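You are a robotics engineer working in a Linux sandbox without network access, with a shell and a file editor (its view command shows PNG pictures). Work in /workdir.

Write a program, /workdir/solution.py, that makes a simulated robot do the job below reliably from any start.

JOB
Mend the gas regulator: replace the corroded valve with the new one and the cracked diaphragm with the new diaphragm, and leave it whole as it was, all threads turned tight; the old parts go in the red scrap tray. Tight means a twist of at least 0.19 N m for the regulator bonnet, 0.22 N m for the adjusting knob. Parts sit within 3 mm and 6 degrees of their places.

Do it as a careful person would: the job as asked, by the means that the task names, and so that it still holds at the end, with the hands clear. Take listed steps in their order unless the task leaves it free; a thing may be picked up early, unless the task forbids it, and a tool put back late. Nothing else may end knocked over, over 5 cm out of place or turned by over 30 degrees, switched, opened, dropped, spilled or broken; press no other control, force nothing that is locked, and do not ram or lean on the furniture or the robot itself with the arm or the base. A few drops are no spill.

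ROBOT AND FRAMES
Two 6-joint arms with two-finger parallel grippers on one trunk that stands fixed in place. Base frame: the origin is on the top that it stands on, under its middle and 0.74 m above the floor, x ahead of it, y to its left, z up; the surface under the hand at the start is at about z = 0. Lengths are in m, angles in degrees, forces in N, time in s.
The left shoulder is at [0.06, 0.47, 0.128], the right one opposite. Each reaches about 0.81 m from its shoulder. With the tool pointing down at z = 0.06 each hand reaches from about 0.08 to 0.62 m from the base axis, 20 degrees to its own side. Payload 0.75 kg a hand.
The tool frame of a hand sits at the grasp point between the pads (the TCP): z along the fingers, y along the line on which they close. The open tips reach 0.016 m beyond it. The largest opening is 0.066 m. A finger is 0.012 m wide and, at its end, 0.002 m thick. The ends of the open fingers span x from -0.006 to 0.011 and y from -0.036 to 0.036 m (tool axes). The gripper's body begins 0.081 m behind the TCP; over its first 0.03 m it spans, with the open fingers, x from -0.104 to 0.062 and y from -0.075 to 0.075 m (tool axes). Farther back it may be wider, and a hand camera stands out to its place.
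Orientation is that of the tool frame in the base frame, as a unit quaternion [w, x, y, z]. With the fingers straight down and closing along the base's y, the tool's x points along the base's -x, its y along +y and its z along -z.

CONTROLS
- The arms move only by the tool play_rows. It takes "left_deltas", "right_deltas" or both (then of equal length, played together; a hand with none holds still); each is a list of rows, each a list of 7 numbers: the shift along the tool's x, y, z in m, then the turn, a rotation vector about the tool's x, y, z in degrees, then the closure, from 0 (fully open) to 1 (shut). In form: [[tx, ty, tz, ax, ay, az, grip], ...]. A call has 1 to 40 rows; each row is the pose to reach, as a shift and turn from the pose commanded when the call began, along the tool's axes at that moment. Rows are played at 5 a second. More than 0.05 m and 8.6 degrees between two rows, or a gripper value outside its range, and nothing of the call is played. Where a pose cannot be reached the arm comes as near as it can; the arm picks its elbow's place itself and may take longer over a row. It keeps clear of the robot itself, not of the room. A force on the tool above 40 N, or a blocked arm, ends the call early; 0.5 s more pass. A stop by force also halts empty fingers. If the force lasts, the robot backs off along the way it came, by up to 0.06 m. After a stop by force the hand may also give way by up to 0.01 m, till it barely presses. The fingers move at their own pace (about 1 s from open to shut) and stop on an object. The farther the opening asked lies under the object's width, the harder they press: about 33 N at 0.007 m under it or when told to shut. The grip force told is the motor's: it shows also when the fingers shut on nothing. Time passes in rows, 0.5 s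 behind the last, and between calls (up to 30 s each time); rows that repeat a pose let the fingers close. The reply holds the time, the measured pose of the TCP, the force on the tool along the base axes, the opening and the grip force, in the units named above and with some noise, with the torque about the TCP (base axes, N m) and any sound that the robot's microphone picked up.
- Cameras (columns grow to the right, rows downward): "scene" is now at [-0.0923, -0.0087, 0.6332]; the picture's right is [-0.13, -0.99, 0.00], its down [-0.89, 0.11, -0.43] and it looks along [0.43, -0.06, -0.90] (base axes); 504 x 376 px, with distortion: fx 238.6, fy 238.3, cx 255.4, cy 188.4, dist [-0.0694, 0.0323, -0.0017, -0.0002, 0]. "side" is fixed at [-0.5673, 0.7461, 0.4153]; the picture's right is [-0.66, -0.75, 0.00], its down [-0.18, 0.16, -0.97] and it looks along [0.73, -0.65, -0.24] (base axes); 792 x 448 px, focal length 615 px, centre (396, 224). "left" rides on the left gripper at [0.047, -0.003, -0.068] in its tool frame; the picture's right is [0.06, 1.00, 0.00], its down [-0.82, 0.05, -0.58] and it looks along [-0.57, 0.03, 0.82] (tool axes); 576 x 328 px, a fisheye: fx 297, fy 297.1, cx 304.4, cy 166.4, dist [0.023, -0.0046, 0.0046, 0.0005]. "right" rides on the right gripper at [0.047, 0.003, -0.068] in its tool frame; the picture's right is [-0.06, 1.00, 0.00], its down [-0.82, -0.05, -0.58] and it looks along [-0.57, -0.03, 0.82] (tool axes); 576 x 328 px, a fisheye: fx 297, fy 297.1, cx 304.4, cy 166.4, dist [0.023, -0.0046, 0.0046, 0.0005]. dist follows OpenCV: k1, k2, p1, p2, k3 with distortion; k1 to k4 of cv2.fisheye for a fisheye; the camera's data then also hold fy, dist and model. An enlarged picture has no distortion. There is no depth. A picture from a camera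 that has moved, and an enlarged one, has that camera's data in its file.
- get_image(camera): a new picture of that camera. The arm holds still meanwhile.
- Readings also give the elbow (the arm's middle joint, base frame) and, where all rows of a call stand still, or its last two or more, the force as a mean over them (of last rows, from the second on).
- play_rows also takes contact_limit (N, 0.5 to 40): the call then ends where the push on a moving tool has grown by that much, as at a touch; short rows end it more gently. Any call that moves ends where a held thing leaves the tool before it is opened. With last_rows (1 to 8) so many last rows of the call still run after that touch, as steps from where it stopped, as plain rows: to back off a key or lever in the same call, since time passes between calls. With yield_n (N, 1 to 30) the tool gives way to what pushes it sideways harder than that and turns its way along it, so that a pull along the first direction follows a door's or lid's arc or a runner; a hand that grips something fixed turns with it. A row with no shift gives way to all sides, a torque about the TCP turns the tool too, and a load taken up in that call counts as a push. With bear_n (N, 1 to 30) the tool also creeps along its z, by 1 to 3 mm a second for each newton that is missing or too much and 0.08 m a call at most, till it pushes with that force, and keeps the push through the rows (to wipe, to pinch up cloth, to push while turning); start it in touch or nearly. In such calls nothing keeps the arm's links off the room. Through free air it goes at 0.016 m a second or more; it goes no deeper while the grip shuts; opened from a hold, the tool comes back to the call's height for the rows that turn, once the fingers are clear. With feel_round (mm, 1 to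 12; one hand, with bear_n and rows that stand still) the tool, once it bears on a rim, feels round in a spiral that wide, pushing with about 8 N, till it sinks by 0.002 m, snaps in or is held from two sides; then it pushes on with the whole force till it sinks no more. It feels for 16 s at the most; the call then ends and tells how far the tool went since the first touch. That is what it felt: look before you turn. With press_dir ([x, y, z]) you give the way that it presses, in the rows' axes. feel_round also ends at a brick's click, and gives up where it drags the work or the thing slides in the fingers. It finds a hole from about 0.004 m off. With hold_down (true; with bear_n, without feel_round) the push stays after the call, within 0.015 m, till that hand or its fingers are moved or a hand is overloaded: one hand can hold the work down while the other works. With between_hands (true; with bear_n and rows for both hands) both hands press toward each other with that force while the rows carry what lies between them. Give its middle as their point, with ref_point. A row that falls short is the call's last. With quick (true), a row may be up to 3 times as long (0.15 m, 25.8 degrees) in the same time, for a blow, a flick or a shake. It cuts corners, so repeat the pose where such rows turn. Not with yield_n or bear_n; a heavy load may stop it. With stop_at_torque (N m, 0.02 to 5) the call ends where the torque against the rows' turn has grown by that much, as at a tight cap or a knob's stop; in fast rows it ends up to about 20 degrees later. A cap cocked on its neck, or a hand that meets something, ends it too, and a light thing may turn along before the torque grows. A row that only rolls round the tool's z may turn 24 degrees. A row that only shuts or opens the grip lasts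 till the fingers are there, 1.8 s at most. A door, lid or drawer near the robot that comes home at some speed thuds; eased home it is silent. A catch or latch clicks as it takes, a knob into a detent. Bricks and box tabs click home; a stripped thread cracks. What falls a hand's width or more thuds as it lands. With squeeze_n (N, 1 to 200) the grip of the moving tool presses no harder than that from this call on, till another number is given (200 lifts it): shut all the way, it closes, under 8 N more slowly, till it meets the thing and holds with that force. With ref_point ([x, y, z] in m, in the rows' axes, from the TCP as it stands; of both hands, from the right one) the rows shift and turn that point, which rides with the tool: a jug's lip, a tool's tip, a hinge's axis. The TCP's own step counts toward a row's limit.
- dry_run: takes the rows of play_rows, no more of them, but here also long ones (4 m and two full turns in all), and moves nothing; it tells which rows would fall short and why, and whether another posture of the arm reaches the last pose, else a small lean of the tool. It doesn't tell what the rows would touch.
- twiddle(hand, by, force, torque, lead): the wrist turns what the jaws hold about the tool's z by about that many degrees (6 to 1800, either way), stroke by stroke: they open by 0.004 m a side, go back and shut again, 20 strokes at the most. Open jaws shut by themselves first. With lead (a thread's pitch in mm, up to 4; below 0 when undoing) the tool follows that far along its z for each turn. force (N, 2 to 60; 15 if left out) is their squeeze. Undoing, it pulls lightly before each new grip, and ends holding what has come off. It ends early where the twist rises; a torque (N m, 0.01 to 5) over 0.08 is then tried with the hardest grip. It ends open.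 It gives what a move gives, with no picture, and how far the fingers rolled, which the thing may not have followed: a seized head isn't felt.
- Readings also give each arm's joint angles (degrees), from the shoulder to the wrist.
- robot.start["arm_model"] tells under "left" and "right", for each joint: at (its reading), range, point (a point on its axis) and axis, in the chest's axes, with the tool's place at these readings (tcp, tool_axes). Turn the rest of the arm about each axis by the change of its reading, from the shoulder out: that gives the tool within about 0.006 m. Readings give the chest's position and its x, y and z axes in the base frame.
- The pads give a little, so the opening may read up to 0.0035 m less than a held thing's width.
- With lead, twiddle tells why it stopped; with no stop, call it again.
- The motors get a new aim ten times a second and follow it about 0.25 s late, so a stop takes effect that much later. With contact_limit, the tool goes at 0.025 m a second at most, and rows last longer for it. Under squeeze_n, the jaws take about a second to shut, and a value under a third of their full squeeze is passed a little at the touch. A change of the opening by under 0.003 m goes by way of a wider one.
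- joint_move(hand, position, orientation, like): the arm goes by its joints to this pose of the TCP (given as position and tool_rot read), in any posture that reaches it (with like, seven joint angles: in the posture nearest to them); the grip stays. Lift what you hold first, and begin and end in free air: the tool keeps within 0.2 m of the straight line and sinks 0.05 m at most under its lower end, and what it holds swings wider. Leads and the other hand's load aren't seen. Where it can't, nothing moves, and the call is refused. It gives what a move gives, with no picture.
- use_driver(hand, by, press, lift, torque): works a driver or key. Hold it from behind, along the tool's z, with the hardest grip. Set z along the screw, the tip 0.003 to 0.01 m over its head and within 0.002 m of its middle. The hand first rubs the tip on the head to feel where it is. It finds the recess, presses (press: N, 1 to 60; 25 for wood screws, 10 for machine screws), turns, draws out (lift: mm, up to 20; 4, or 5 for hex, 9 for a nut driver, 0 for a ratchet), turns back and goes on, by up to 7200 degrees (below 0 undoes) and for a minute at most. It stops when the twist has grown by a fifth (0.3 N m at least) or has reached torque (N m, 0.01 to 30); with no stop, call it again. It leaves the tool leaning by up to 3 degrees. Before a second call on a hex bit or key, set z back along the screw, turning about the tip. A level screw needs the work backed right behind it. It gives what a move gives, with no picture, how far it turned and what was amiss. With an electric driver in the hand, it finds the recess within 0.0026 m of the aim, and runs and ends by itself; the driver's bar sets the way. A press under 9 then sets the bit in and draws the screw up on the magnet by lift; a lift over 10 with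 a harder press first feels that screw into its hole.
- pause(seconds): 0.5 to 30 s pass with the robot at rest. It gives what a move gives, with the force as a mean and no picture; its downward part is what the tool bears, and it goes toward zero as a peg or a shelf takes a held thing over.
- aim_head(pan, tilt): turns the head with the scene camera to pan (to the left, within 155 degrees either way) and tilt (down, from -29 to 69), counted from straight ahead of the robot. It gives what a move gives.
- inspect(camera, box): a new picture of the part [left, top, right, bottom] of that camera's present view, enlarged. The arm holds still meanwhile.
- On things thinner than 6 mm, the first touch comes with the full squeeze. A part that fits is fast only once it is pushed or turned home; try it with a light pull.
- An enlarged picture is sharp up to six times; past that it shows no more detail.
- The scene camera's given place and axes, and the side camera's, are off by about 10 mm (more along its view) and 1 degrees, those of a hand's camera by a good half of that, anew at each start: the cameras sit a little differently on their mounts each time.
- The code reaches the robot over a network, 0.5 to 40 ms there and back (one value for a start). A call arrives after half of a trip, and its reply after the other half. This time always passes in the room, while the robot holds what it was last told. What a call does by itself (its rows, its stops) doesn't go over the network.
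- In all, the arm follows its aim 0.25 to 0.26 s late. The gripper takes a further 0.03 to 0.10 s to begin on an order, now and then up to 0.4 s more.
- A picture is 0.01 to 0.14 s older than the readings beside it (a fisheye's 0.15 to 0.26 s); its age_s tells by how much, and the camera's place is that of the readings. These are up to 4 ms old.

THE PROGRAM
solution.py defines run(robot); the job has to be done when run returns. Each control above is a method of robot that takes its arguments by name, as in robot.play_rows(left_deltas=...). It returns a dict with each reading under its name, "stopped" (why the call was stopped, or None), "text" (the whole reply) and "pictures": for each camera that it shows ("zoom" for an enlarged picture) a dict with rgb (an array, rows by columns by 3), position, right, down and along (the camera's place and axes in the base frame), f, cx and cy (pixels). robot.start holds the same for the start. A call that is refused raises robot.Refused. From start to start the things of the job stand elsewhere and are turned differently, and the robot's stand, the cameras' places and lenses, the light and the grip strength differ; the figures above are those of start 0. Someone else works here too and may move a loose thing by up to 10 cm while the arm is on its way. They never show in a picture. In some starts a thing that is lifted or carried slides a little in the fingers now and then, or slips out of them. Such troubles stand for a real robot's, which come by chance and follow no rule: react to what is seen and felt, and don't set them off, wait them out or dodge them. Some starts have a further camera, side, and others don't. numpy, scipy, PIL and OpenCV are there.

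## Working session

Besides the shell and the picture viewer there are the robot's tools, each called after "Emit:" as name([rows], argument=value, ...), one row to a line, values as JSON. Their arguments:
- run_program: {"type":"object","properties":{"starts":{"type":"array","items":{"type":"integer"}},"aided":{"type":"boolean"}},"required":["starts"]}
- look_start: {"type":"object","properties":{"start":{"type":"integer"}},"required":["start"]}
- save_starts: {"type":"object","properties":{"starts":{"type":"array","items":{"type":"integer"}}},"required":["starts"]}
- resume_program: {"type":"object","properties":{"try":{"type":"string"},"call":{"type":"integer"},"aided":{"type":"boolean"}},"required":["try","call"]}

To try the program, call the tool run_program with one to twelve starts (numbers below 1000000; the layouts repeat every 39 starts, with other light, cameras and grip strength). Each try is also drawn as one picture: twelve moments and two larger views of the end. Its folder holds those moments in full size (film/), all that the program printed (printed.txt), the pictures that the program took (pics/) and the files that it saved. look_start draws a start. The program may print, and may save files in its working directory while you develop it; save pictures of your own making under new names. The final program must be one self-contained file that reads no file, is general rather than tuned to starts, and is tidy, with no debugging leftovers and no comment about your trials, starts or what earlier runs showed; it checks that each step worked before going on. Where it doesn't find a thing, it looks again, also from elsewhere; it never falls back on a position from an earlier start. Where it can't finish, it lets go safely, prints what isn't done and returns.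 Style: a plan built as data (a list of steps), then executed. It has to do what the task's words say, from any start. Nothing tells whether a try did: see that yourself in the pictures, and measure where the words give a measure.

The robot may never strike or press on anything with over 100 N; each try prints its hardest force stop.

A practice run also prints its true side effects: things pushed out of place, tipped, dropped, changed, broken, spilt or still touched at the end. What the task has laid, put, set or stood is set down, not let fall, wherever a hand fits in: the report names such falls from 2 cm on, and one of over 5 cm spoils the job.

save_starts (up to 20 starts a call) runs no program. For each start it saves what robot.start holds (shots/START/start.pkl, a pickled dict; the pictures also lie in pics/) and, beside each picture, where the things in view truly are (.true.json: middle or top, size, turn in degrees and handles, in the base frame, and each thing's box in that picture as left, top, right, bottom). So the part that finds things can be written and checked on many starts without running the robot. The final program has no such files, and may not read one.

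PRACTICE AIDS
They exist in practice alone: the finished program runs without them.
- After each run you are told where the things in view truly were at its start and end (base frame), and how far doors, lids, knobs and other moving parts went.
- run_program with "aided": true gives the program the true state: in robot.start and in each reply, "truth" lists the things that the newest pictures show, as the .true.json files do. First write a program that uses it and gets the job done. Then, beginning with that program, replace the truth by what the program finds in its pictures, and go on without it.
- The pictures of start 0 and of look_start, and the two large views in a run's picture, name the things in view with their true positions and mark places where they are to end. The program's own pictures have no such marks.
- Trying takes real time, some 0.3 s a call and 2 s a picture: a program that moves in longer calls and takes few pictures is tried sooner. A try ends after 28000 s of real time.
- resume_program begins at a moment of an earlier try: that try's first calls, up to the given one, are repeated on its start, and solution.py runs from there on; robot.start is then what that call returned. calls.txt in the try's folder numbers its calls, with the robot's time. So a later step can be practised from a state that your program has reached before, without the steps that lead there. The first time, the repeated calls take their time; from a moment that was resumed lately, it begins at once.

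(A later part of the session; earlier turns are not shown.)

View /workdir/pics/retry032.png

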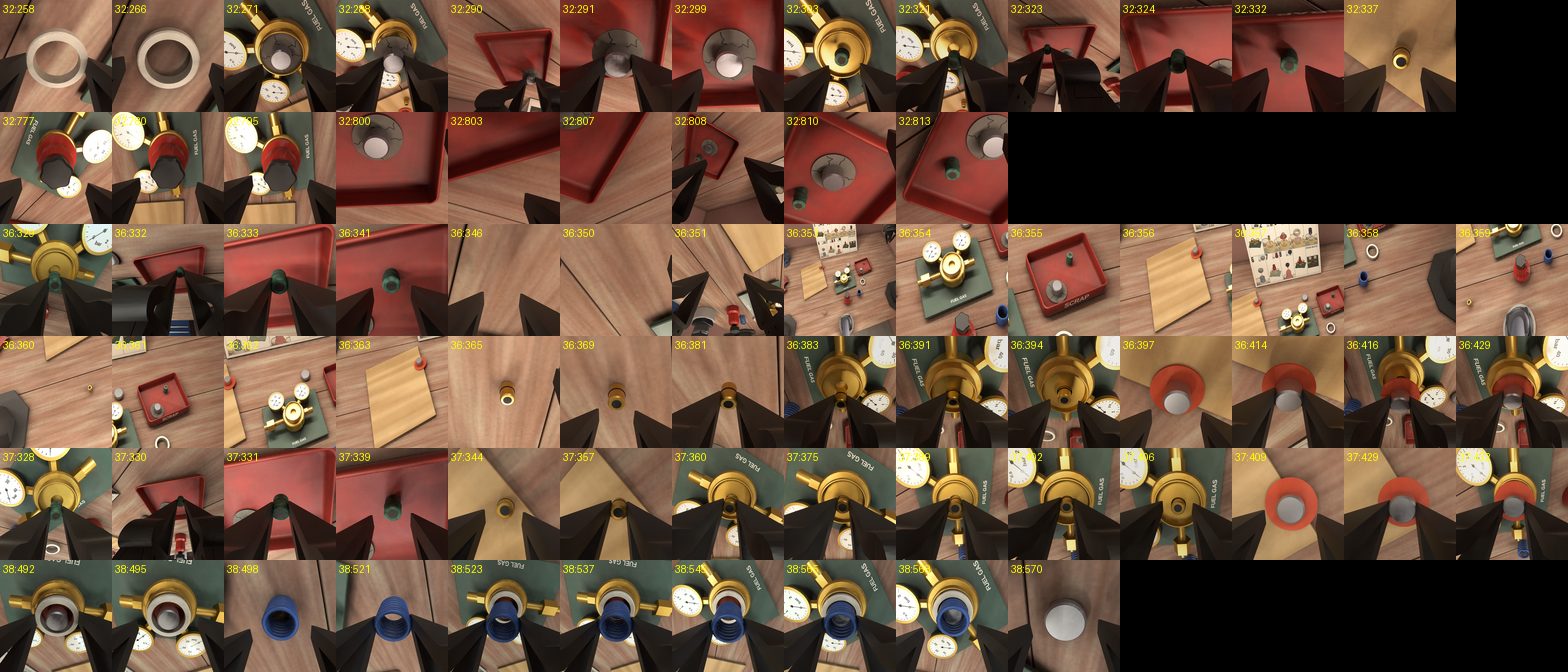

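```bash
cd /workdir && cmp solution.py runs/032_start30/solution.py && cmp solution.py final_v2.py && echo same; diff <(sed -n '/def tighten/,/def clear_hands/p' solution.py) <(sed -n '/    def tighten/,/def clear_hands/p' runs/027_start43/solution.py | head -$(sed -n '/def tighten/,/def clear_hands/p' solution.py | wc -l)) && echo "tighten unchanged since the breakaway test"; grep -n "Mechanic.tighten" solution.py runs/027_start43/solution.py
```

```text
same
tighten unchanged since the breakaway test
solution.py:1815:    ("tighten the bonnet", Mechanic.tighten, "bonnet", 0.45),
solution.py:1816:    ("tighten the knob", Mechanic.tighten, "knob", 0.42),
runs/027_start43/solution.py:1784:    ("tighten the bonnet", Mechanic.tighten, "bonnet", 0.45),
runs/027_start43/solution.py:1785:    ("tighten the knob", Mechanic.tighten, "knob", 0.42),
```

Emit:
run_program(starts=[121,122,123,124,126,127,128,129,133,135,141,142], aided=false)

```text
start 121: the program ran to its end; ended at 1112 s after 783 calls; force stops 0; side effects: none; picture: runs/033_start121/film.png
truly, at the start (base frame, m): regulator body middle [0.277, 0.013, 0.036], turned -94.0 degrees; new valve middle [0.169, -0.118, 0.011], turned 80.0 degrees; new diaphragm middle [0.279, 0.228, 0.019], turned -178.0 degrees; regulator bonnet middle [0.27, 0.014, 0.093], turned -94.0 degrees; adjusting knob middle [0.27, 0.014, 0.133], turned -94.0 degrees; scrap tray top [0.263, -0.288, 0.004], turned -69.0 degrees; service board middle [0.27, 0.266, 0.005], turned -100.0 degrees; regulator leaflet middle [0.545, -0.001, 0.133], turned -90.0 degrees; red scrap tray middle [0.263, -0.288, 0.014], turned -69.0 degrees
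truly, at the end (base frame, m): regulator body middle [0.277, 0.013, 0.036], turned -94.0 degrees; new valve middle [0.27, 0.014, 0.069], turned 22.0 degrees; new diaphragm middle [0.27, 0.013, 0.076], turned 164.0 degrees; regulator bonnet middle [0.27, 0.014, 0.093], turned 89.0 degrees; adjusting knob middle [0.27, 0.014, 0.133], turned 89.0 degrees; corroded valve middle [0.28, -0.328, 0.015], turned 163.0 degrees; cracked diaphragm middle [0.274, -0.251, 0.014], turned -123.0 degrees; scrap tray top [0.263, -0.288, 0.004], turned -69.0 degrees; red towel middle [0.277, 0.57, 0.02], its own corners [[0.239, 0.565, 0.001], [0.199, 0.5, 0.022], [0.226, 0.526, 0.032], [0.307, 0.692, 0.001]], 25% lying open; red scrap tray middle [0.263, -0.288, 0.014], turned -69.0 degrees; service board middle [0.27, 0.266, 0.005], turned -100.0 degrees; blue t-shirt middle [0.536, 0.623, 0.044], its own corners (two of the hem, then the upper outer ends) [[0.526, 0.718, 0.005], [0.554, 0.613, 0.002], [0.406, 0.703, 0.012], [0.595, 0.693, 0.001]], the middle of its top edge [0.504, 0.513, 0.004], 12% lying open; bent rod middle [0.225, 0.732, 0.022], turned -88.0 degrees
the left arm has no clear way; trying again

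start 122: the program ran to its end; ended at 1088 s after 729 calls; force stops 0; side effects: none; picture: runs/033_start122/film.png
truly, at the start (base frame, m): regulator body middle [0.246, -0.059, 0.036], turned -84.0 degrees; new valve middle [0.243, 0.337, 0.02], turned -126.0 degrees; new diaphragm middle [0.414, -0.029, 0.01], turned -102.0 degrees; regulator bonnet middle [0.239, -0.06, 0.093], turned -84.0 degrees; adjusting knob middle [0.239, -0.06, 0.133], turned -84.0 degrees; scrap tray top [0.4, -0.264, 0.004], turned -93.0 degrees; service board middle [0.34, 0.236, 0.005], turned -98.0 degrees; regulator leaflet middle [0.629, -0.008, 0.133], turned -95.0 degrees; red scrap tray middle [0.4, -0.264, 0.014], turned -93.0 degrees
truly, at the end (base frame, m): regulator body middle [0.246, -0.059, 0.036], turned -84.0 degrees; new valve middle [0.239, -0.06, 0.069], turned -15.0 degrees; new diaphragm middle [0.239, -0.06, 0.076], turned -88.0 degrees; regulator bonnet middle [0.239, -0.06, 0.093], turned 91.0 degrees; adjusting knob middle [0.239, -0.06, 0.133], turned 91.0 degrees; corroded valve middle [0.422, -0.288, 0.015], turned -122.0 degrees; cracked diaphragm middle [0.379, -0.232, 0.014], turned -100.0 degrees; scrap tray top [0.4, -0.264, 0.004], turned -93.0 degrees; red towel middle [0.377, 0.57, 0.02], its own corners [[0.338, 0.565, 0.001], [0.299, 0.5, 0.022], [0.326, 0.526, 0.032], [0.407, 0.693, 0.001]], 25% lying open; red scrap tray middle [0.4, -0.264, 0.014], turned -93.0 degrees; service board middle [0.34, 0.236, 0.005], turned -98.0 degrees; bent rod middle [0.324, 0.732, 0.022], turned -88.0 degrees; clamp strap middle [0.203, 0.739, 0.016], turned 2.0 degrees; blue t-shirt middle [0.635, 0.624, 0.044], its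 own corners (two of the hem, then the upper outer ends) [[0.626, 0.718, 0.005], [0.654, 0.613, 0.002], [0.506, 0.704, 0.012], [0.695, 0.693, 0.001]], the middle of its top edge [0.604, 0.513, 0.004], 12% lying open; wing nut middle [0.126, 0.739, 0.019], turned -50.0 degrees

start 123: the program ran to its end; ended at 1173 s after 770 calls; force stops 0; side effects: none; picture: runs/033_start123/film.png
truly, at the start (base frame, m): regulator body middle [0.241, -0.018, 0.036], turned -82.0 degrees; new valve middle [0.147, 0.218, 0.011], turned 155.0 degrees; new diaphragm middle [0.139, 0.148, 0.01], turned 65.0 degrees; regulator bonnet middle [0.234, -0.019, 0.093], turned -82.0 degrees; adjusting knob middle [0.234, -0.019, 0.133], turned -82.0 degrees; scrap tray top [0.444, -0.285, 0.004], turned -86.0 degrees; service board middle [0.386, 0.22, 0.005], turned -96.0 degrees; red scrap tray middle [0.444, -0.285, 0.014], turned -86.0 degrees; regulator leaflet middle [0.642, -0.024, 0.133], turned -90.0 degrees
truly, at the end (base frame, m): regulator body middle [0.241, -0.018, 0.036], turned -82.0 degrees; new valve middle [0.233, -0.019, 0.069], turned 159.0 degrees; new diaphragm middle [0.234, -0.02, 0.076], turned 81.0 degrees; regulator bonnet middle [0.234, -0.019, 0.093], turned 64.0 degrees; adjusting knob middle [0.234, -0.019, 0.133], turned 64.0 degrees; corroded valve middle [0.47, -0.306, 0.015], turned -121.0 degrees; cracked diaphragm middle [0.419, -0.256, 0.014], turned -114.0 degrees; scrap tray top [0.444, -0.285, 0.004], turned -86.0 degrees; red towel middle [0.377, 0.57, 0.02], its own corners [[0.339, 0.565, 0.001], [0.299, 0.5, 0.022], [0.326, 0.526, 0.032], [0.407, 0.692, 0.001]], 25% lying open; red scrap tray middle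 [0.444, -0.285, 0.014], turned -86.0 degrees; service board middle [0.386, 0.22, 0.005], turned -96.0 degrees; bent rod middle [0.325, 0.732, 0.022], turned -88.0 degrees; blue t-shirt middle [0.636, 0.623, 0.044], its own corners (two of the hem, then the upper outer ends) [[0.626, 0.718, 0.005], [0.654, 0.613, 0.002], [0.506, 0.703, 0.012], [0.695, 0.693, 0.001]], the middle of its top edge [0.604, 0.513, 0.004], 12% lying open
the new diaphragm is not where it was; trying again

start 124: the program ran to its end; ended at 1205 s after 761 calls; force stops 0; side effects: none; picture: runs/033_start124/film.png
truly, at the start (base frame, m): regulator body middle [0.159, -0.028, 0.036], turned -78.0 degrees; new valve middle [0.07, 0.295, 0.011], turned -78.0 degrees; new diaphragm middle [0.184, 0.256, 0.019], turned -107.0 degrees; regulator bonnet middle [0.152, -0.029, 0.093], turned -78.0 degrees; adjusting knob middle [0.152, -0.029, 0.133], turned -78.0 degrees; scrap tray top [0.264, -0.261, 0.004], turned -93.0 degrees; red scrap tray middle [0.264, -0.261, 0.014], turned -93.0 degrees; service board middle [0.264, 0.222, 0.005], turned -89.0 degrees; regulator leaflet middle [0.531, 0.033, 0.133], turned -87.0 degrees
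truly, at the end (base frame, m): regulator body middle [0.159, -0.028, 0.036], turned -78.0 degrees; new valve middle [0.152, -0.029, 0.069], turned 29.0 degrees; new diaphragm middle [0.151, -0.029, 0.076], turned -123.0 degrees; regulator bonnet middle [0.152, -0.029, 0.093], turned 113.0 degrees; adjusting knob middle [0.152, -0.029, 0.133], turned 113.0 degrees; corroded valve middle [0.288, -0.284, 0.015], turned -131.0 degrees; cracked diaphragm middle [0.243, -0.229, 0.014], turned -113.0 degrees; scrap tray top [0.264, -0.261, 0.004], turned -93.0 degrees; red towel middle [0.277, 0.57, 0.02], its own corners [[0.238, 0.565, 0.001], [0.199, 0.5, 0.022], [0.226, 0.526, 0.032], [0.307, 0.693, 0.001]], 25% lying open; red scrap tray middle [0.264, -0.261, 0.014], turned -93.0 degrees; service board middle [0.264, 0.222, 0.005], turned -89.0 degrees; blue t-shirt middle [0.535, 0.624, 0.044], its own corners (two of the hem, then the upper outer ends) [[0.526, 0.718, 0.005], [0.554, 0.613, 0.002], [0.406, 0.704, 0.012], [0.595, 0.693, 0.001]], the middle of its top edge [0.504, 0.513, 0.004], 12% lying open; bent rod middle [0.224, 0.732, 0.022], turned -88.0 degrees
the left arm stopped: stopped in row 26 (left hand): the held thing left the tool; the commanded pose is now the measured one; trying again
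the ring is not where it was; trying again

start 126: the program ran to its end; ended at 1063 s after 738 calls; force stops 0; side effects: none; picture: runs/033_start126/film.png
truly, at the start (base frame, m): regulator body middle [0.234, -0.013, 0.036], turned -124.0 degrees; new valve middle [0.279, 0.288, 0.02], turned -152.0 degrees; new diaphragm middle [0.11, 0.171, 0.01], turned 7.0 degrees; regulator bonnet middle [0.228, -0.009, 0.093], turned -124.0 degrees; adjusting knob middle [0.228, -0.009, 0.133], turned -124.0 degrees; scrap tray top [0.414, -0.261, 0.004], turned -108.0 degrees; red scrap tray middle [0.414, -0.261, 0.014], turned -108.0 degrees; service board middle [0.376, 0.263, 0.005], turned -84.0 degrees; regulator leaflet middle [0.64, 0.015, 0.133], turned -93.0 degrees
truly, at the end (base frame, m): regulator body middle [0.234, -0.013, 0.036], turned -124.0 degrees; new valve middle [0.228, -0.009, 0.069], turned 175.0 degrees; new diaphragm middle [0.228, -0.008, 0.076], turned 11.0 degrees; regulator bonnet middle [0.228, -0.009, 0.093], turned 35.0 degrees; adjusting knob middle [0.228, -0.009, 0.133], turned 35.0 degrees; corroded valve middle [0.431, -0.289, 0.015], turned -162.0 degrees; cracked diaphragm middle [0.402, -0.224, 0.014], turned -162.0 degrees; scrap tray top [0.414, -0.261, 0.004], turned -108.0 degrees; red towel middle [0.377, 0.57, 0.02], its own corners [[0.339, 0.565, 0.001], [0.299, 0.5, 0.022], [0.326, 0.526, 0.032], [0.407, 0.692, 0.001]], 25% lying open; red scrap tray middle [0.414, -0.261, 0.014], turned -108.0 degrees; service board middle [0.376, 0.263, 0.005], turned -84.0 degrees; bent rod middle [0.325, 0.732, 0.022], turned -88.0 degrees; blue t-shirt middle [0.636, 0.623, 0.044], its own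 corners (two of the hem, then the upper outer ends) [[0.626, 0.718, 0.005], [0.654, 0.613, 0.002], [0.506, 0.703, 0.012], [0.695, 0.693, 0.001]], the middle of its top edge [0.604, 0.513, 0.004], 12% lying open

start 127: the program ran to its end; ended at 1109 s after 761 calls; force stops 0; side effects: none; picture: runs/033_start127/film.png
truly, at the start (base frame, m): regulator body middle [0.249, 0.0, 0.036], turned -122.0 degrees; new valve middle [0.257, 0.187, 0.02], turned 154.0 degrees; new diaphragm middle [0.441, 0.027, 0.01], turned -150.0 degrees; regulator bonnet middle [0.242, 0.004, 0.093], turned -122.0 degrees; adjusting knob middle [0.242, 0.004, 0.133], turned -122.0 degrees; scrap tray top [0.451, -0.27, 0.004], turned -90.0 degrees; red scrap tray middle [0.451, -0.27, 0.014], turned -90.0 degrees; service board middle [0.351, 0.259, 0.005], turned -101.0 degrees; regulator leaflet middle [0.637, -0.058, 0.133], turned -92.0 degrees
truly, at the end (base frame, m): regulator body middle [0.249, 0.0, 0.036], turned -122.0 degrees; new valve middle [0.242, 0.004, 0.069], turned 138.0 degrees; new diaphragm middle [0.242, 0.004, 0.076], turned -163.0 degrees; regulator bonnet middle [0.242, 0.004, 0.093], turned 34.0 degrees; adjusting knob middle [0.242, 0.004, 0.133], turned 34.0 degrees; corroded valve middle [0.476, -0.292, 0.015], turned 138.0 degrees; cracked diaphragm middle [0.427, -0.24, 0.014], turned -158.0 degrees; scrap tray top [0.451, -0.27, 0.004], turned -90.0 degrees; red towel middle [0.377, 0.57, 0.02], its own corners [[0.338, 0.565, 0.001], [0.299, 0.5, 0.022], [0.326, 0.526, 0.032], [0.407, 0.693, 0.001]], 25% lying open; service board middle [0.351, 0.259, 0.005], turned -101.0 degrees; red scrap tray middle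 [0.451, -0.27, 0.014], turned -90.0 degrees; bent rod middle [0.324, 0.732, 0.022], turned -88.0 degrees; clamp strap middle [0.203, 0.739, 0.016], turned 2.0 degrees; blue t-shirt middle [0.635, 0.624, 0.044], its own corners (two of the hem, then the upper outer ends) [[0.626, 0.718, 0.005], [0.654, 0.613, 0.002], [0.506, 0.704, 0.012], [0.695, 0.693, 0.001]], the middle of its top edge [0.604, 0.513, 0.004], 12% lying open; wing nut middle [0.126, 0.739, 0.019], turned -50.0 degrees
the button does not go into its seat; trying again

start 128: the program ran to its end; ended at 1115 s after 757 calls; force stops 0; side effects: none; picture: runs/033_start128/film.png
truly, at the start (base frame, m): regulator body middle [0.25, -0.13, 0.036], turned -100.0 degrees; new valve middle [0.109, 0.181, 0.011], turned 40.0 degrees; new diaphragm middle [0.23, 0.019, 0.01], turned -2.0 degrees; regulator bonnet middle [0.242, -0.128, 0.093], turned -100.0 degrees; adjusting knob middle [0.242, -0.128, 0.133], turned -100.0 degrees; scrap tray top [0.268, -0.368, 0.004], turned -84.0 degrees; blue t-shirt middle [0.535, 0.524, 0.044], its own corners (two of the hem, then the upper outer ends) [[0.526, 0.618, 0.005], [0.554, 0.513, 0.002], [0.406, 0.604, 0.012], [0.595, 0.593, 0.001]], the middle of its top edge [0.504, 0.413, 0.004], 12% lying open; red scrap tray middle [0.268, -0.368, 0.014], turned -84.0 degrees; red towel middle [0.277, 0.47, 0.02], its own corners [[0.238, 0.465, 0.001], [0.199, 0.4, 0.022], [0.226, 0.426, 0.032], [0.307, 0.593, 0.001]], 25% lying open; bent rod middle [0.224, 0.632, 0.022], turned -88.0 degrees; regulator leaflet middle [0.544, -0.156, 0.133], turned -89.0 degrees; bent rod middle [0.224, 0.714, 0.022], turned -92.0 degrees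; service board middle [0.281, 0.191, 0.005], turned -94.0 degrees; rod board middle [0.151, 0.714, 0.01], turned -90.0 degrees
truly, at the end (base frame, m): regulator body middle [0.25, -0.13, 0.036], turned -100.0 degrees; new valve middle [0.242, -0.128, 0.069], turned -41.0 degrees; new diaphragm middle [0.242, -0.128, 0.076], turned -5.0 degrees; regulator bonnet middle [0.242, -0.128, 0.093], turned 41.0 degrees; adjusting knob middle [0.242, -0.128, 0.133], turned 41.0 degrees; corroded valve middle [0.297, -0.4, 0.015], turned 176.0 degrees; cracked diaphragm middle [0.285, -0.325, 0.014], turned -137.0 degrees; scrap tray top [0.268, -0.368, 0.004], turned -84.0 degrees; red towel middle [0.277, 0.47, 0.02], its own corners [[0.238, 0.465, 0.001], [0.199, 0.4, 0.022], [0.226, 0.426, 0.032], [0.307, 0.593, 0.001]], 25% lying open; red scrap tray middle [0.268, -0.368, 0.014], turned -84.0 degrees; blue t-shirt middle [0.535, 0.524, 0.044], its own corners (two of the hem, then the upper outer ends) [[0.526, 0.618, 0.005], [0.554, 0.513, 0.002], [0.406, 0.604, 0.012], [0.595, 0.593, 0.001]], the middle of its top edge [0.504, 0.413, 0.004], 12% lying open; bent rod middle [0.224, 0.632, 0.022], turned -88.0 degrees; service board middle [0.281, 0.191, 0.005], turned -94.0 degrees; regulator leaflet middle [0.544, -0.156, 0.133], turned -89.0 degrees; bent rod middle [0.224, 0.714, 0.022], turned -92.0 degrees; rod board middle [0.151, 0.714, 0.01], turned -90.0 degrees
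the spring is not where it was; trying again

start 129: the program ran to its end; ended at 1046 s after 723 calls; force stops 0; side effects: none; picture: runs/033_start129/film.png
truly, at the start (base frame, m): regulator body middle [0.244, -0.034, 0.036], turned -111.0 degrees; new valve middle [0.289, 0.173, 0.02], turned 161.0 degrees; new diaphragm middle [0.342, 0.204, 0.019], turned -92.0 degrees; regulator bonnet middle [0.237, -0.032, 0.093], turned -111.0 degrees; adjusting knob middle [0.237, -0.032, 0.133], turned -111.0 degrees; scrap tray top [0.395, -0.289, 0.004], turned -95.0 degrees; red scrap tray middle [0.395, -0.289, 0.014], turned -95.0 degrees; service board middle [0.318, 0.277, 0.005], turned -82.0 degrees; regulator leaflet middle [0.627, -0.024, 0.133], turned -92.0 degrees
truly, at the end (base frame, m): regulator body middle [0.244, -0.034, 0.036], turned -111.0 degrees; new valve middle [0.237, -0.032, 0.069], turned 138.0 degrees; new diaphragm middle [0.236, -0.031, 0.076], turned -121.0 degrees; regulator bonnet middle [0.237, -0.032, 0.093], turned 47.0 degrees; adjusting knob middle [0.237, -0.032, 0.133], turned 47.0 degrees; corroded valve middle [0.393, -0.322, 0.015], turned -145.0 degrees; cracked diaphragm middle [0.399, -0.249, 0.014], turned -149.0 degrees; scrap tray top [0.395, -0.289, 0.004], turned -95.0 degrees; red towel middle [0.377, 0.57, 0.02], its own corners [[0.338, 0.565, 0.001], [0.299, 0.5, 0.022], [0.326, 0.526, 0.032], [0.407, 0.693, 0.001]], 25% lying open; red scrap tray middle [0.395, -0.289, 0.014], turned -95.0 degrees; service board middle [0.318, 0.277, 0.005], turned -82.0 degrees; bent rod middle [0.324, 0.732, 0.022], turned -88.0 degrees; blue t-shirt middle [0.635, 0.624, 0.044], its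 own corners (two of the hem, then the upper outer ends) [[0.626, 0.718, 0.005], [0.654, 0.613, 0.002], [0.506, 0.704, 0.012], [0.695, 0.693, 0.001]], the middle of its top edge [0.604, 0.513, 0.004], 12% lying open

start 133: the program ran to its end; ended at 1148 s after 770 calls; force stops 0; side effects: none; picture: runs/033_start133/film.png
truly, at the start (base frame, m): regulator body middle [0.172, -0.005, 0.036], turned -99.0 degrees; new valve middle [0.305, 0.011, 0.011], turned 146.0 degrees; new diaphragm middle [0.245, 0.272, 0.019], turned -100.0 degrees; regulator bonnet middle [0.164, -0.004, 0.093], turned -99.0 degrees; adjusting knob middle [0.164, -0.004, 0.133], turned -99.0 degrees; scrap tray top [0.278, -0.267, 0.004], turned -117.0 degrees; red scrap tray middle [0.278, -0.267, 0.014], turned -117.0 degrees; service board middle [0.273, 0.293, 0.005], turned -75.0 degrees; regulator leaflet middle [0.548, -0.04, 0.133], turned -91.0 degrees
truly, at the end (base frame, m): regulator body middle [0.172, -0.005, 0.036], turned -99.0 degrees; new valve middle [0.164, -0.004, 0.069], turned 133.0 degrees; new diaphragm middle [0.164, -0.004, 0.076], turned -135.0 degrees; regulator bonnet middle [0.164, -0.004, 0.093], turned 67.0 degrees; adjusting knob middle [0.164, -0.004, 0.133], turned 67.0 degrees; corroded valve middle [0.289, -0.299, 0.015], turned -145.0 degrees; cracked diaphragm middle [0.273, -0.23, 0.014], turned -126.0 degrees; scrap tray top [0.278, -0.267, 0.004], turned -117.0 degrees; red towel middle [0.277, 0.57, 0.02], its own corners [[0.239, 0.565, 0.001], [0.199, 0.5, 0.022], [0.226, 0.526, 0.032], [0.307, 0.692, 0.001]], 25% lying open; service board middle [0.273, 0.293, 0.005], turned -75.0 degrees; red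 scrap tray middle [0.278, -0.267, 0.014], turned -117.0 degrees; blue t-shirt middle [0.536, 0.623, 0.044], its own corners (two of the hem, then the upper outer ends) [[0.526, 0.718, 0.005], [0.554, 0.613, 0.002], [0.406, 0.703, 0.012], [0.595, 0.693, 0.001]], the middle of its top edge [0.504, 0.513, 0.004], 12% lying open; bent rod middle [0.225, 0.732, 0.022], turned -88.0 degrees; clamp strap middle [0.103, 0.739, 0.016], turned 2.0 degrees
the ring is not where it was; trying again

start 135: the program ran to its end; ended at 1160 s after 774 calls; force stops 0; side effects: none; picture: runs/033_start135/film.png
truly, at the start (base frame, m): regulator body middle [0.183, -0.066, 0.036], turned -114.0 degrees; new valve middle [0.32, 0.1, 0.007], turned 171.0 degrees; new diaphragm middle [0.167, 0.275, 0.01], turned 40.0 degrees; regulator bonnet middle [0.176, -0.063, 0.093], turned -114.0 degrees; adjusting knob middle [0.176, -0.063, 0.133], turned -114.0 degrees; scrap tray top [0.306, -0.328, 0.004], turned -103.0 degrees; red scrap tray middle [0.306, -0.328, 0.014], turned -103.0 degrees; regulator leaflet middle [0.594, -0.117, 0.133], turned -88.0 degrees; service board middle [0.327, 0.223, 0.005], turned -100.0 degrees
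truly, at the end (base frame, m): regulator body middle [0.183, -0.066, 0.036], turned -114.0 degrees; new valve middle [0.176, -0.063, 0.069], turned 175.0 degrees; new diaphragm middle [0.176, -0.063, 0.076], turned -119.0 degrees; regulator bonnet middle [0.176, -0.063, 0.093], turned 45.0 degrees; adjusting knob middle [0.176, -0.063, 0.133], turned 45.0 degrees; corroded valve middle [0.324, -0.356, 0.015], turned -156.0 degrees; cracked diaphragm middle [0.29, -0.294, 0.014], turned -165.0 degrees; scrap tray top [0.306, -0.328, 0.004], turned -103.0 degrees; red towel middle [0.327, 0.52, 0.02], its own corners [[0.289, 0.515, 0.001], [0.249, 0.45, 0.022], [0.276, 0.476, 0.032], [0.357, 0.642, 0.001]], 25% lying open; red scrap tray middle [0.306, -0.328, 0.014], turned -103.0 degrees; service board middle [0.327, 0.223, 0.005], turned -100.0 degrees; bent rod middle [0.275, 0.682, 0.022], turned -88.0 degrees; blue t-shirt middle [0.586, 0.573, 0.044], its own corners (two of the hem, then the upper outer ends) [[0.576, 0.668, 0.005], [0.604, 0.563, 0.002], [0.456, 0.653, 0.012], [0.645, 0.643, 0.001]], the middle of its top edge [0.554, 0.463, 0.004], 12% lying open; clamp strap middle [0.153, 0.689, 0.016], turned 2.0 degrees; regulator leaflet middle [0.594, -0.117, 0.133], turned -88.0 degrees; rod board middle [0.201, 0.764, 0.01], turned -90.0 degrees
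the new valve is not where it was; trying again

start 141: the program ran to its end; ended at 1081 s after 730 calls; force stops 0; side effects: none; picture: runs/033_start141/film.png
truly, at the start (base frame, m): regulator body middle [0.184, -0.089, 0.036], turned -108.0 degrees; new valve middle [0.316, -0.004, 0.011], turned -61.0 degrees; new diaphragm middle [0.296, 0.069, 0.01], turned -68.0 degrees; regulator bonnet middle [0.177, -0.086, 0.093], turned -108.0 degrees; adjusting knob middle [0.177, -0.086, 0.133], turned -108.0 degrees; scrap tray top [0.306, -0.304, 0.004], turned -97.0 degrees; regulator leaflet middle [0.526, -0.107, 0.133], turned -85.0 degrees; red scrap tray middle [0.306, -0.304, 0.014], turned -97.0 degrees; service board middle [0.22, 0.241, 0.005], turned -92.0 degrees
truly, at the end (base frame, m): regulator body middle [0.184, -0.089, 0.036], turned -108.0 degrees; new valve middle [0.177, -0.087, 0.069], turned -56.0 degrees; new diaphragm middle [0.177, -0.086, 0.076], turned -88.0 degrees; regulator bonnet middle [0.177, -0.086, 0.093], turned 40.0 degrees; adjusting knob middle [0.177, -0.086, 0.133], turned 40.0 degrees; corroded valve middle [0.3, -0.338, 0.015], turned -154.0 degrees; cracked diaphragm middle [0.289, -0.26, 0.014], turned -131.0 degrees; scrap tray top [0.306, -0.304, 0.004], turned -97.0 degrees; red towel middle [0.277, 0.52, 0.02], its own corners [[0.238, 0.515, 0.001], [0.199, 0.45, 0.022], [0.226, 0.476, 0.032], [0.307, 0.643, 0.001]], 25% lying open; red scrap tray middle [0.306, -0.304, 0.014], turned -97.0 degrees; service board middle [0.22, 0.241, 0.005], turned -92.0 degrees; blue t-shirt middle [0.535, 0.574, 0.044], its own corners (two of the hem, then the upper outer ends) [[0.526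, 0.668, 0.005], [0.554, 0.563, 0.002], [0.406, 0.654, 0.012], [0.595, 0.643, 0.001]], the middle of its top edge [0.504, 0.463, 0.004], 12% lying open; regulator leaflet middle [0.526, -0.107, 0.133], turned -85.0 degrees

start 142: the program ran to its end; ended at 1292 s after 886 calls; force stops 0; side effects: none; picture: runs/033_start142/film.png
truly, at the start (base frame, m): regulator body middle [0.34, -0.017, 0.036], turned -110.0 degrees; new valve middle [0.212, 0.296, 0.007], turned -77.0 degrees; new diaphragm middle [0.134, 0.225, 0.01], turned 20.0 degrees; regulator bonnet middle [0.333, -0.014, 0.093], turned -110.0 degrees; adjusting knob middle [0.333, -0.014, 0.133], turned -110.0 degrees; scrap tray top [0.406, -0.244, 0.004], turned -68.0 degrees; red scrap tray middle [0.406, -0.244, 0.014], turned -68.0 degrees; service board middle [0.37, 0.263, 0.005], turned -78.0 degrees; regulator leaflet middle [0.638, -0.005, 0.133], turned -90.0 degrees
truly, at the end (base frame, m): regulator body middle [0.34, -0.017, 0.036], turned -110.0 degrees; new valve middle [0.333, -0.014, 0.069], turned -61.0 degrees; new diaphragm middle [0.333, -0.015, 0.076], turned 112.0 degrees; regulator bonnet middle [0.333, -0.015, 0.093], turned 70.0 degrees; adjusting knob middle [0.333, -0.015, 0.133], turned 70.0 degrees; corroded valve middle [0.39, -0.275, 0.015], turned -115.0 degrees; cracked diaphragm middle [0.413, -0.208, 0.014], turned -115.0 degrees; scrap tray top [0.406, -0.244, 0.004], turned -68.0 degrees; red towel middle [0.377, 0.57, 0.02], its own corners [[0.338, 0.565, 0.001], [0.299, 0.5, 0.022], [0.326, 0.526, 0.032], [0.407, 0.693, 0.001]], 25% lying open; service board middle [0.37, 0.263, 0.005], turned -78.0 degrees; red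 scrap tray middle [0.406, -0.244, 0.014], turned -68.0 degrees; bent rod middle [0.324, 0.732, 0.022], turned -88.0 degrees; clamp strap middle [0.203, 0.739, 0.016], turned 2.0 degrees; blue t-shirt middle [0.635, 0.624, 0.044], its own corners (two of the hem, then the upper outer ends) [[0.626, 0.718, 0.005], [0.654, 0.613, 0.002], [0.506, 0.704, 0.012], [0.695, 0.693, 0.001]], the middle of its top edge [0.604, 0.513, 0.004], 12% lying open; wing nut middle [0.126, 0.739, 0.019], turned -50.0 degrees
the button is not where it was; trying again
```

```bash
cd /workdir && python3 - <<'E'
from PIL import Image, ImageDraw
import glob,numpy as np,os
S=[121,122,123,124,126,127,128,129,133,135,141,142]
num=lambda f:int(os.path.basename(f).split('_')[0])
M=Image.new('RGB',(6*260,2*260+4*112))
for k,s in enumerate(S):
    fs=sorted(glob.glob(f'runs/033_start{s}/pics/*_zoom.png'),key=num)
    for f in fs[::-1][:45]:
        a=np.asarray(Image.open(f).convert('RGB')).astype(float)+3
        if a.shape[0]!=a.shape[1]: continue
        h=a.shape[0];c=a[h//6:5*h//6,h//5:4*h//5]
        blue=((c[...,2]/c[...,0]>1.5)&(c[...,2]/c[...,1]>1.3)&(c[...,2]>40)).mean()
        red=((a[...,0]/a[...,1]>2.0)&(a[...,0]>60))[h//8:h//2,h//3:2*h//3].mean()
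        if blue>0.004 and red<0.05:
            im=Image.open(f).convert('RGB').resize((260,260),Image.LANCZOS)
            ImageDraw.Draw(im).text((4,4),f'{s} {num(f)}',fill='yellow');M.paste(im,(260*(k%6),260*(k//6)));break
fs=[f for f in sorted(glob.glob('runs/033_start124/pics/*_zoom.png'),key=num) if 290<num(f)<560][:56]
for k,f in enumerate(fs):
    im=Image.open(f).convert('RGB').resize((111,111),Image.LANCZOS)
    ImageDraw.Draw(im).text((3,3),f'124:{num(f)}',fill='yellow');M.paste(im,(111*(k%14),520+112*(k//14)))
M.save('pics/stack033.png')
E
cmp solution.py final_v2.py && cmp solution.py runs/033_start142/solution.py && echo "solution.py is the tested file"
```

```text
solution.py is the tested file
```

View /workdir/pics/stack033.png

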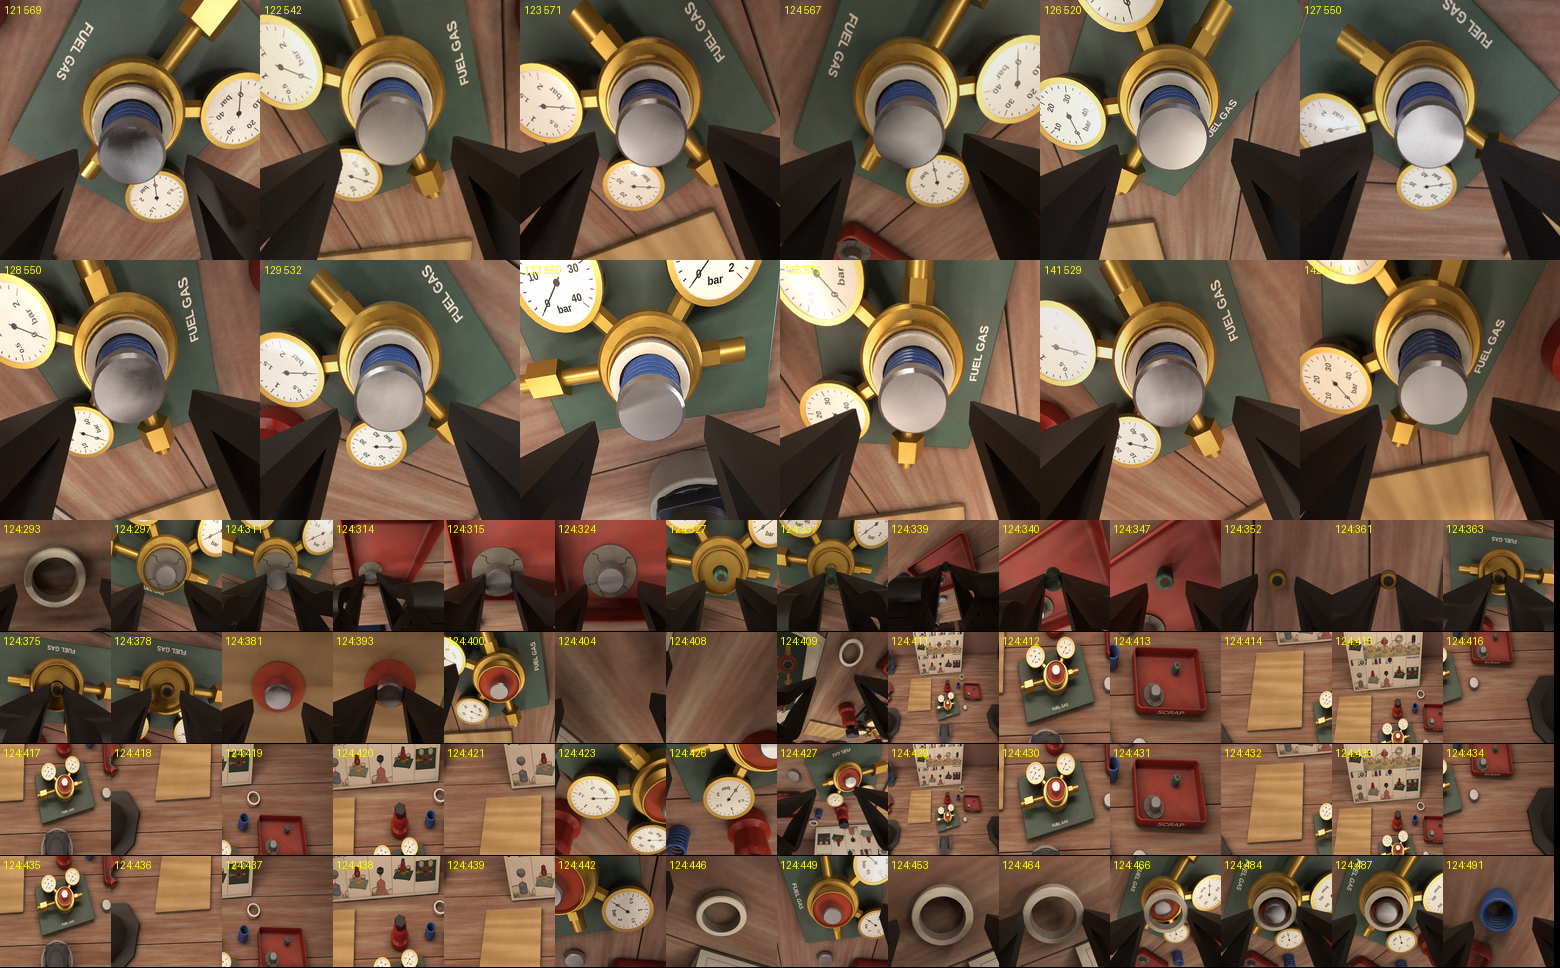

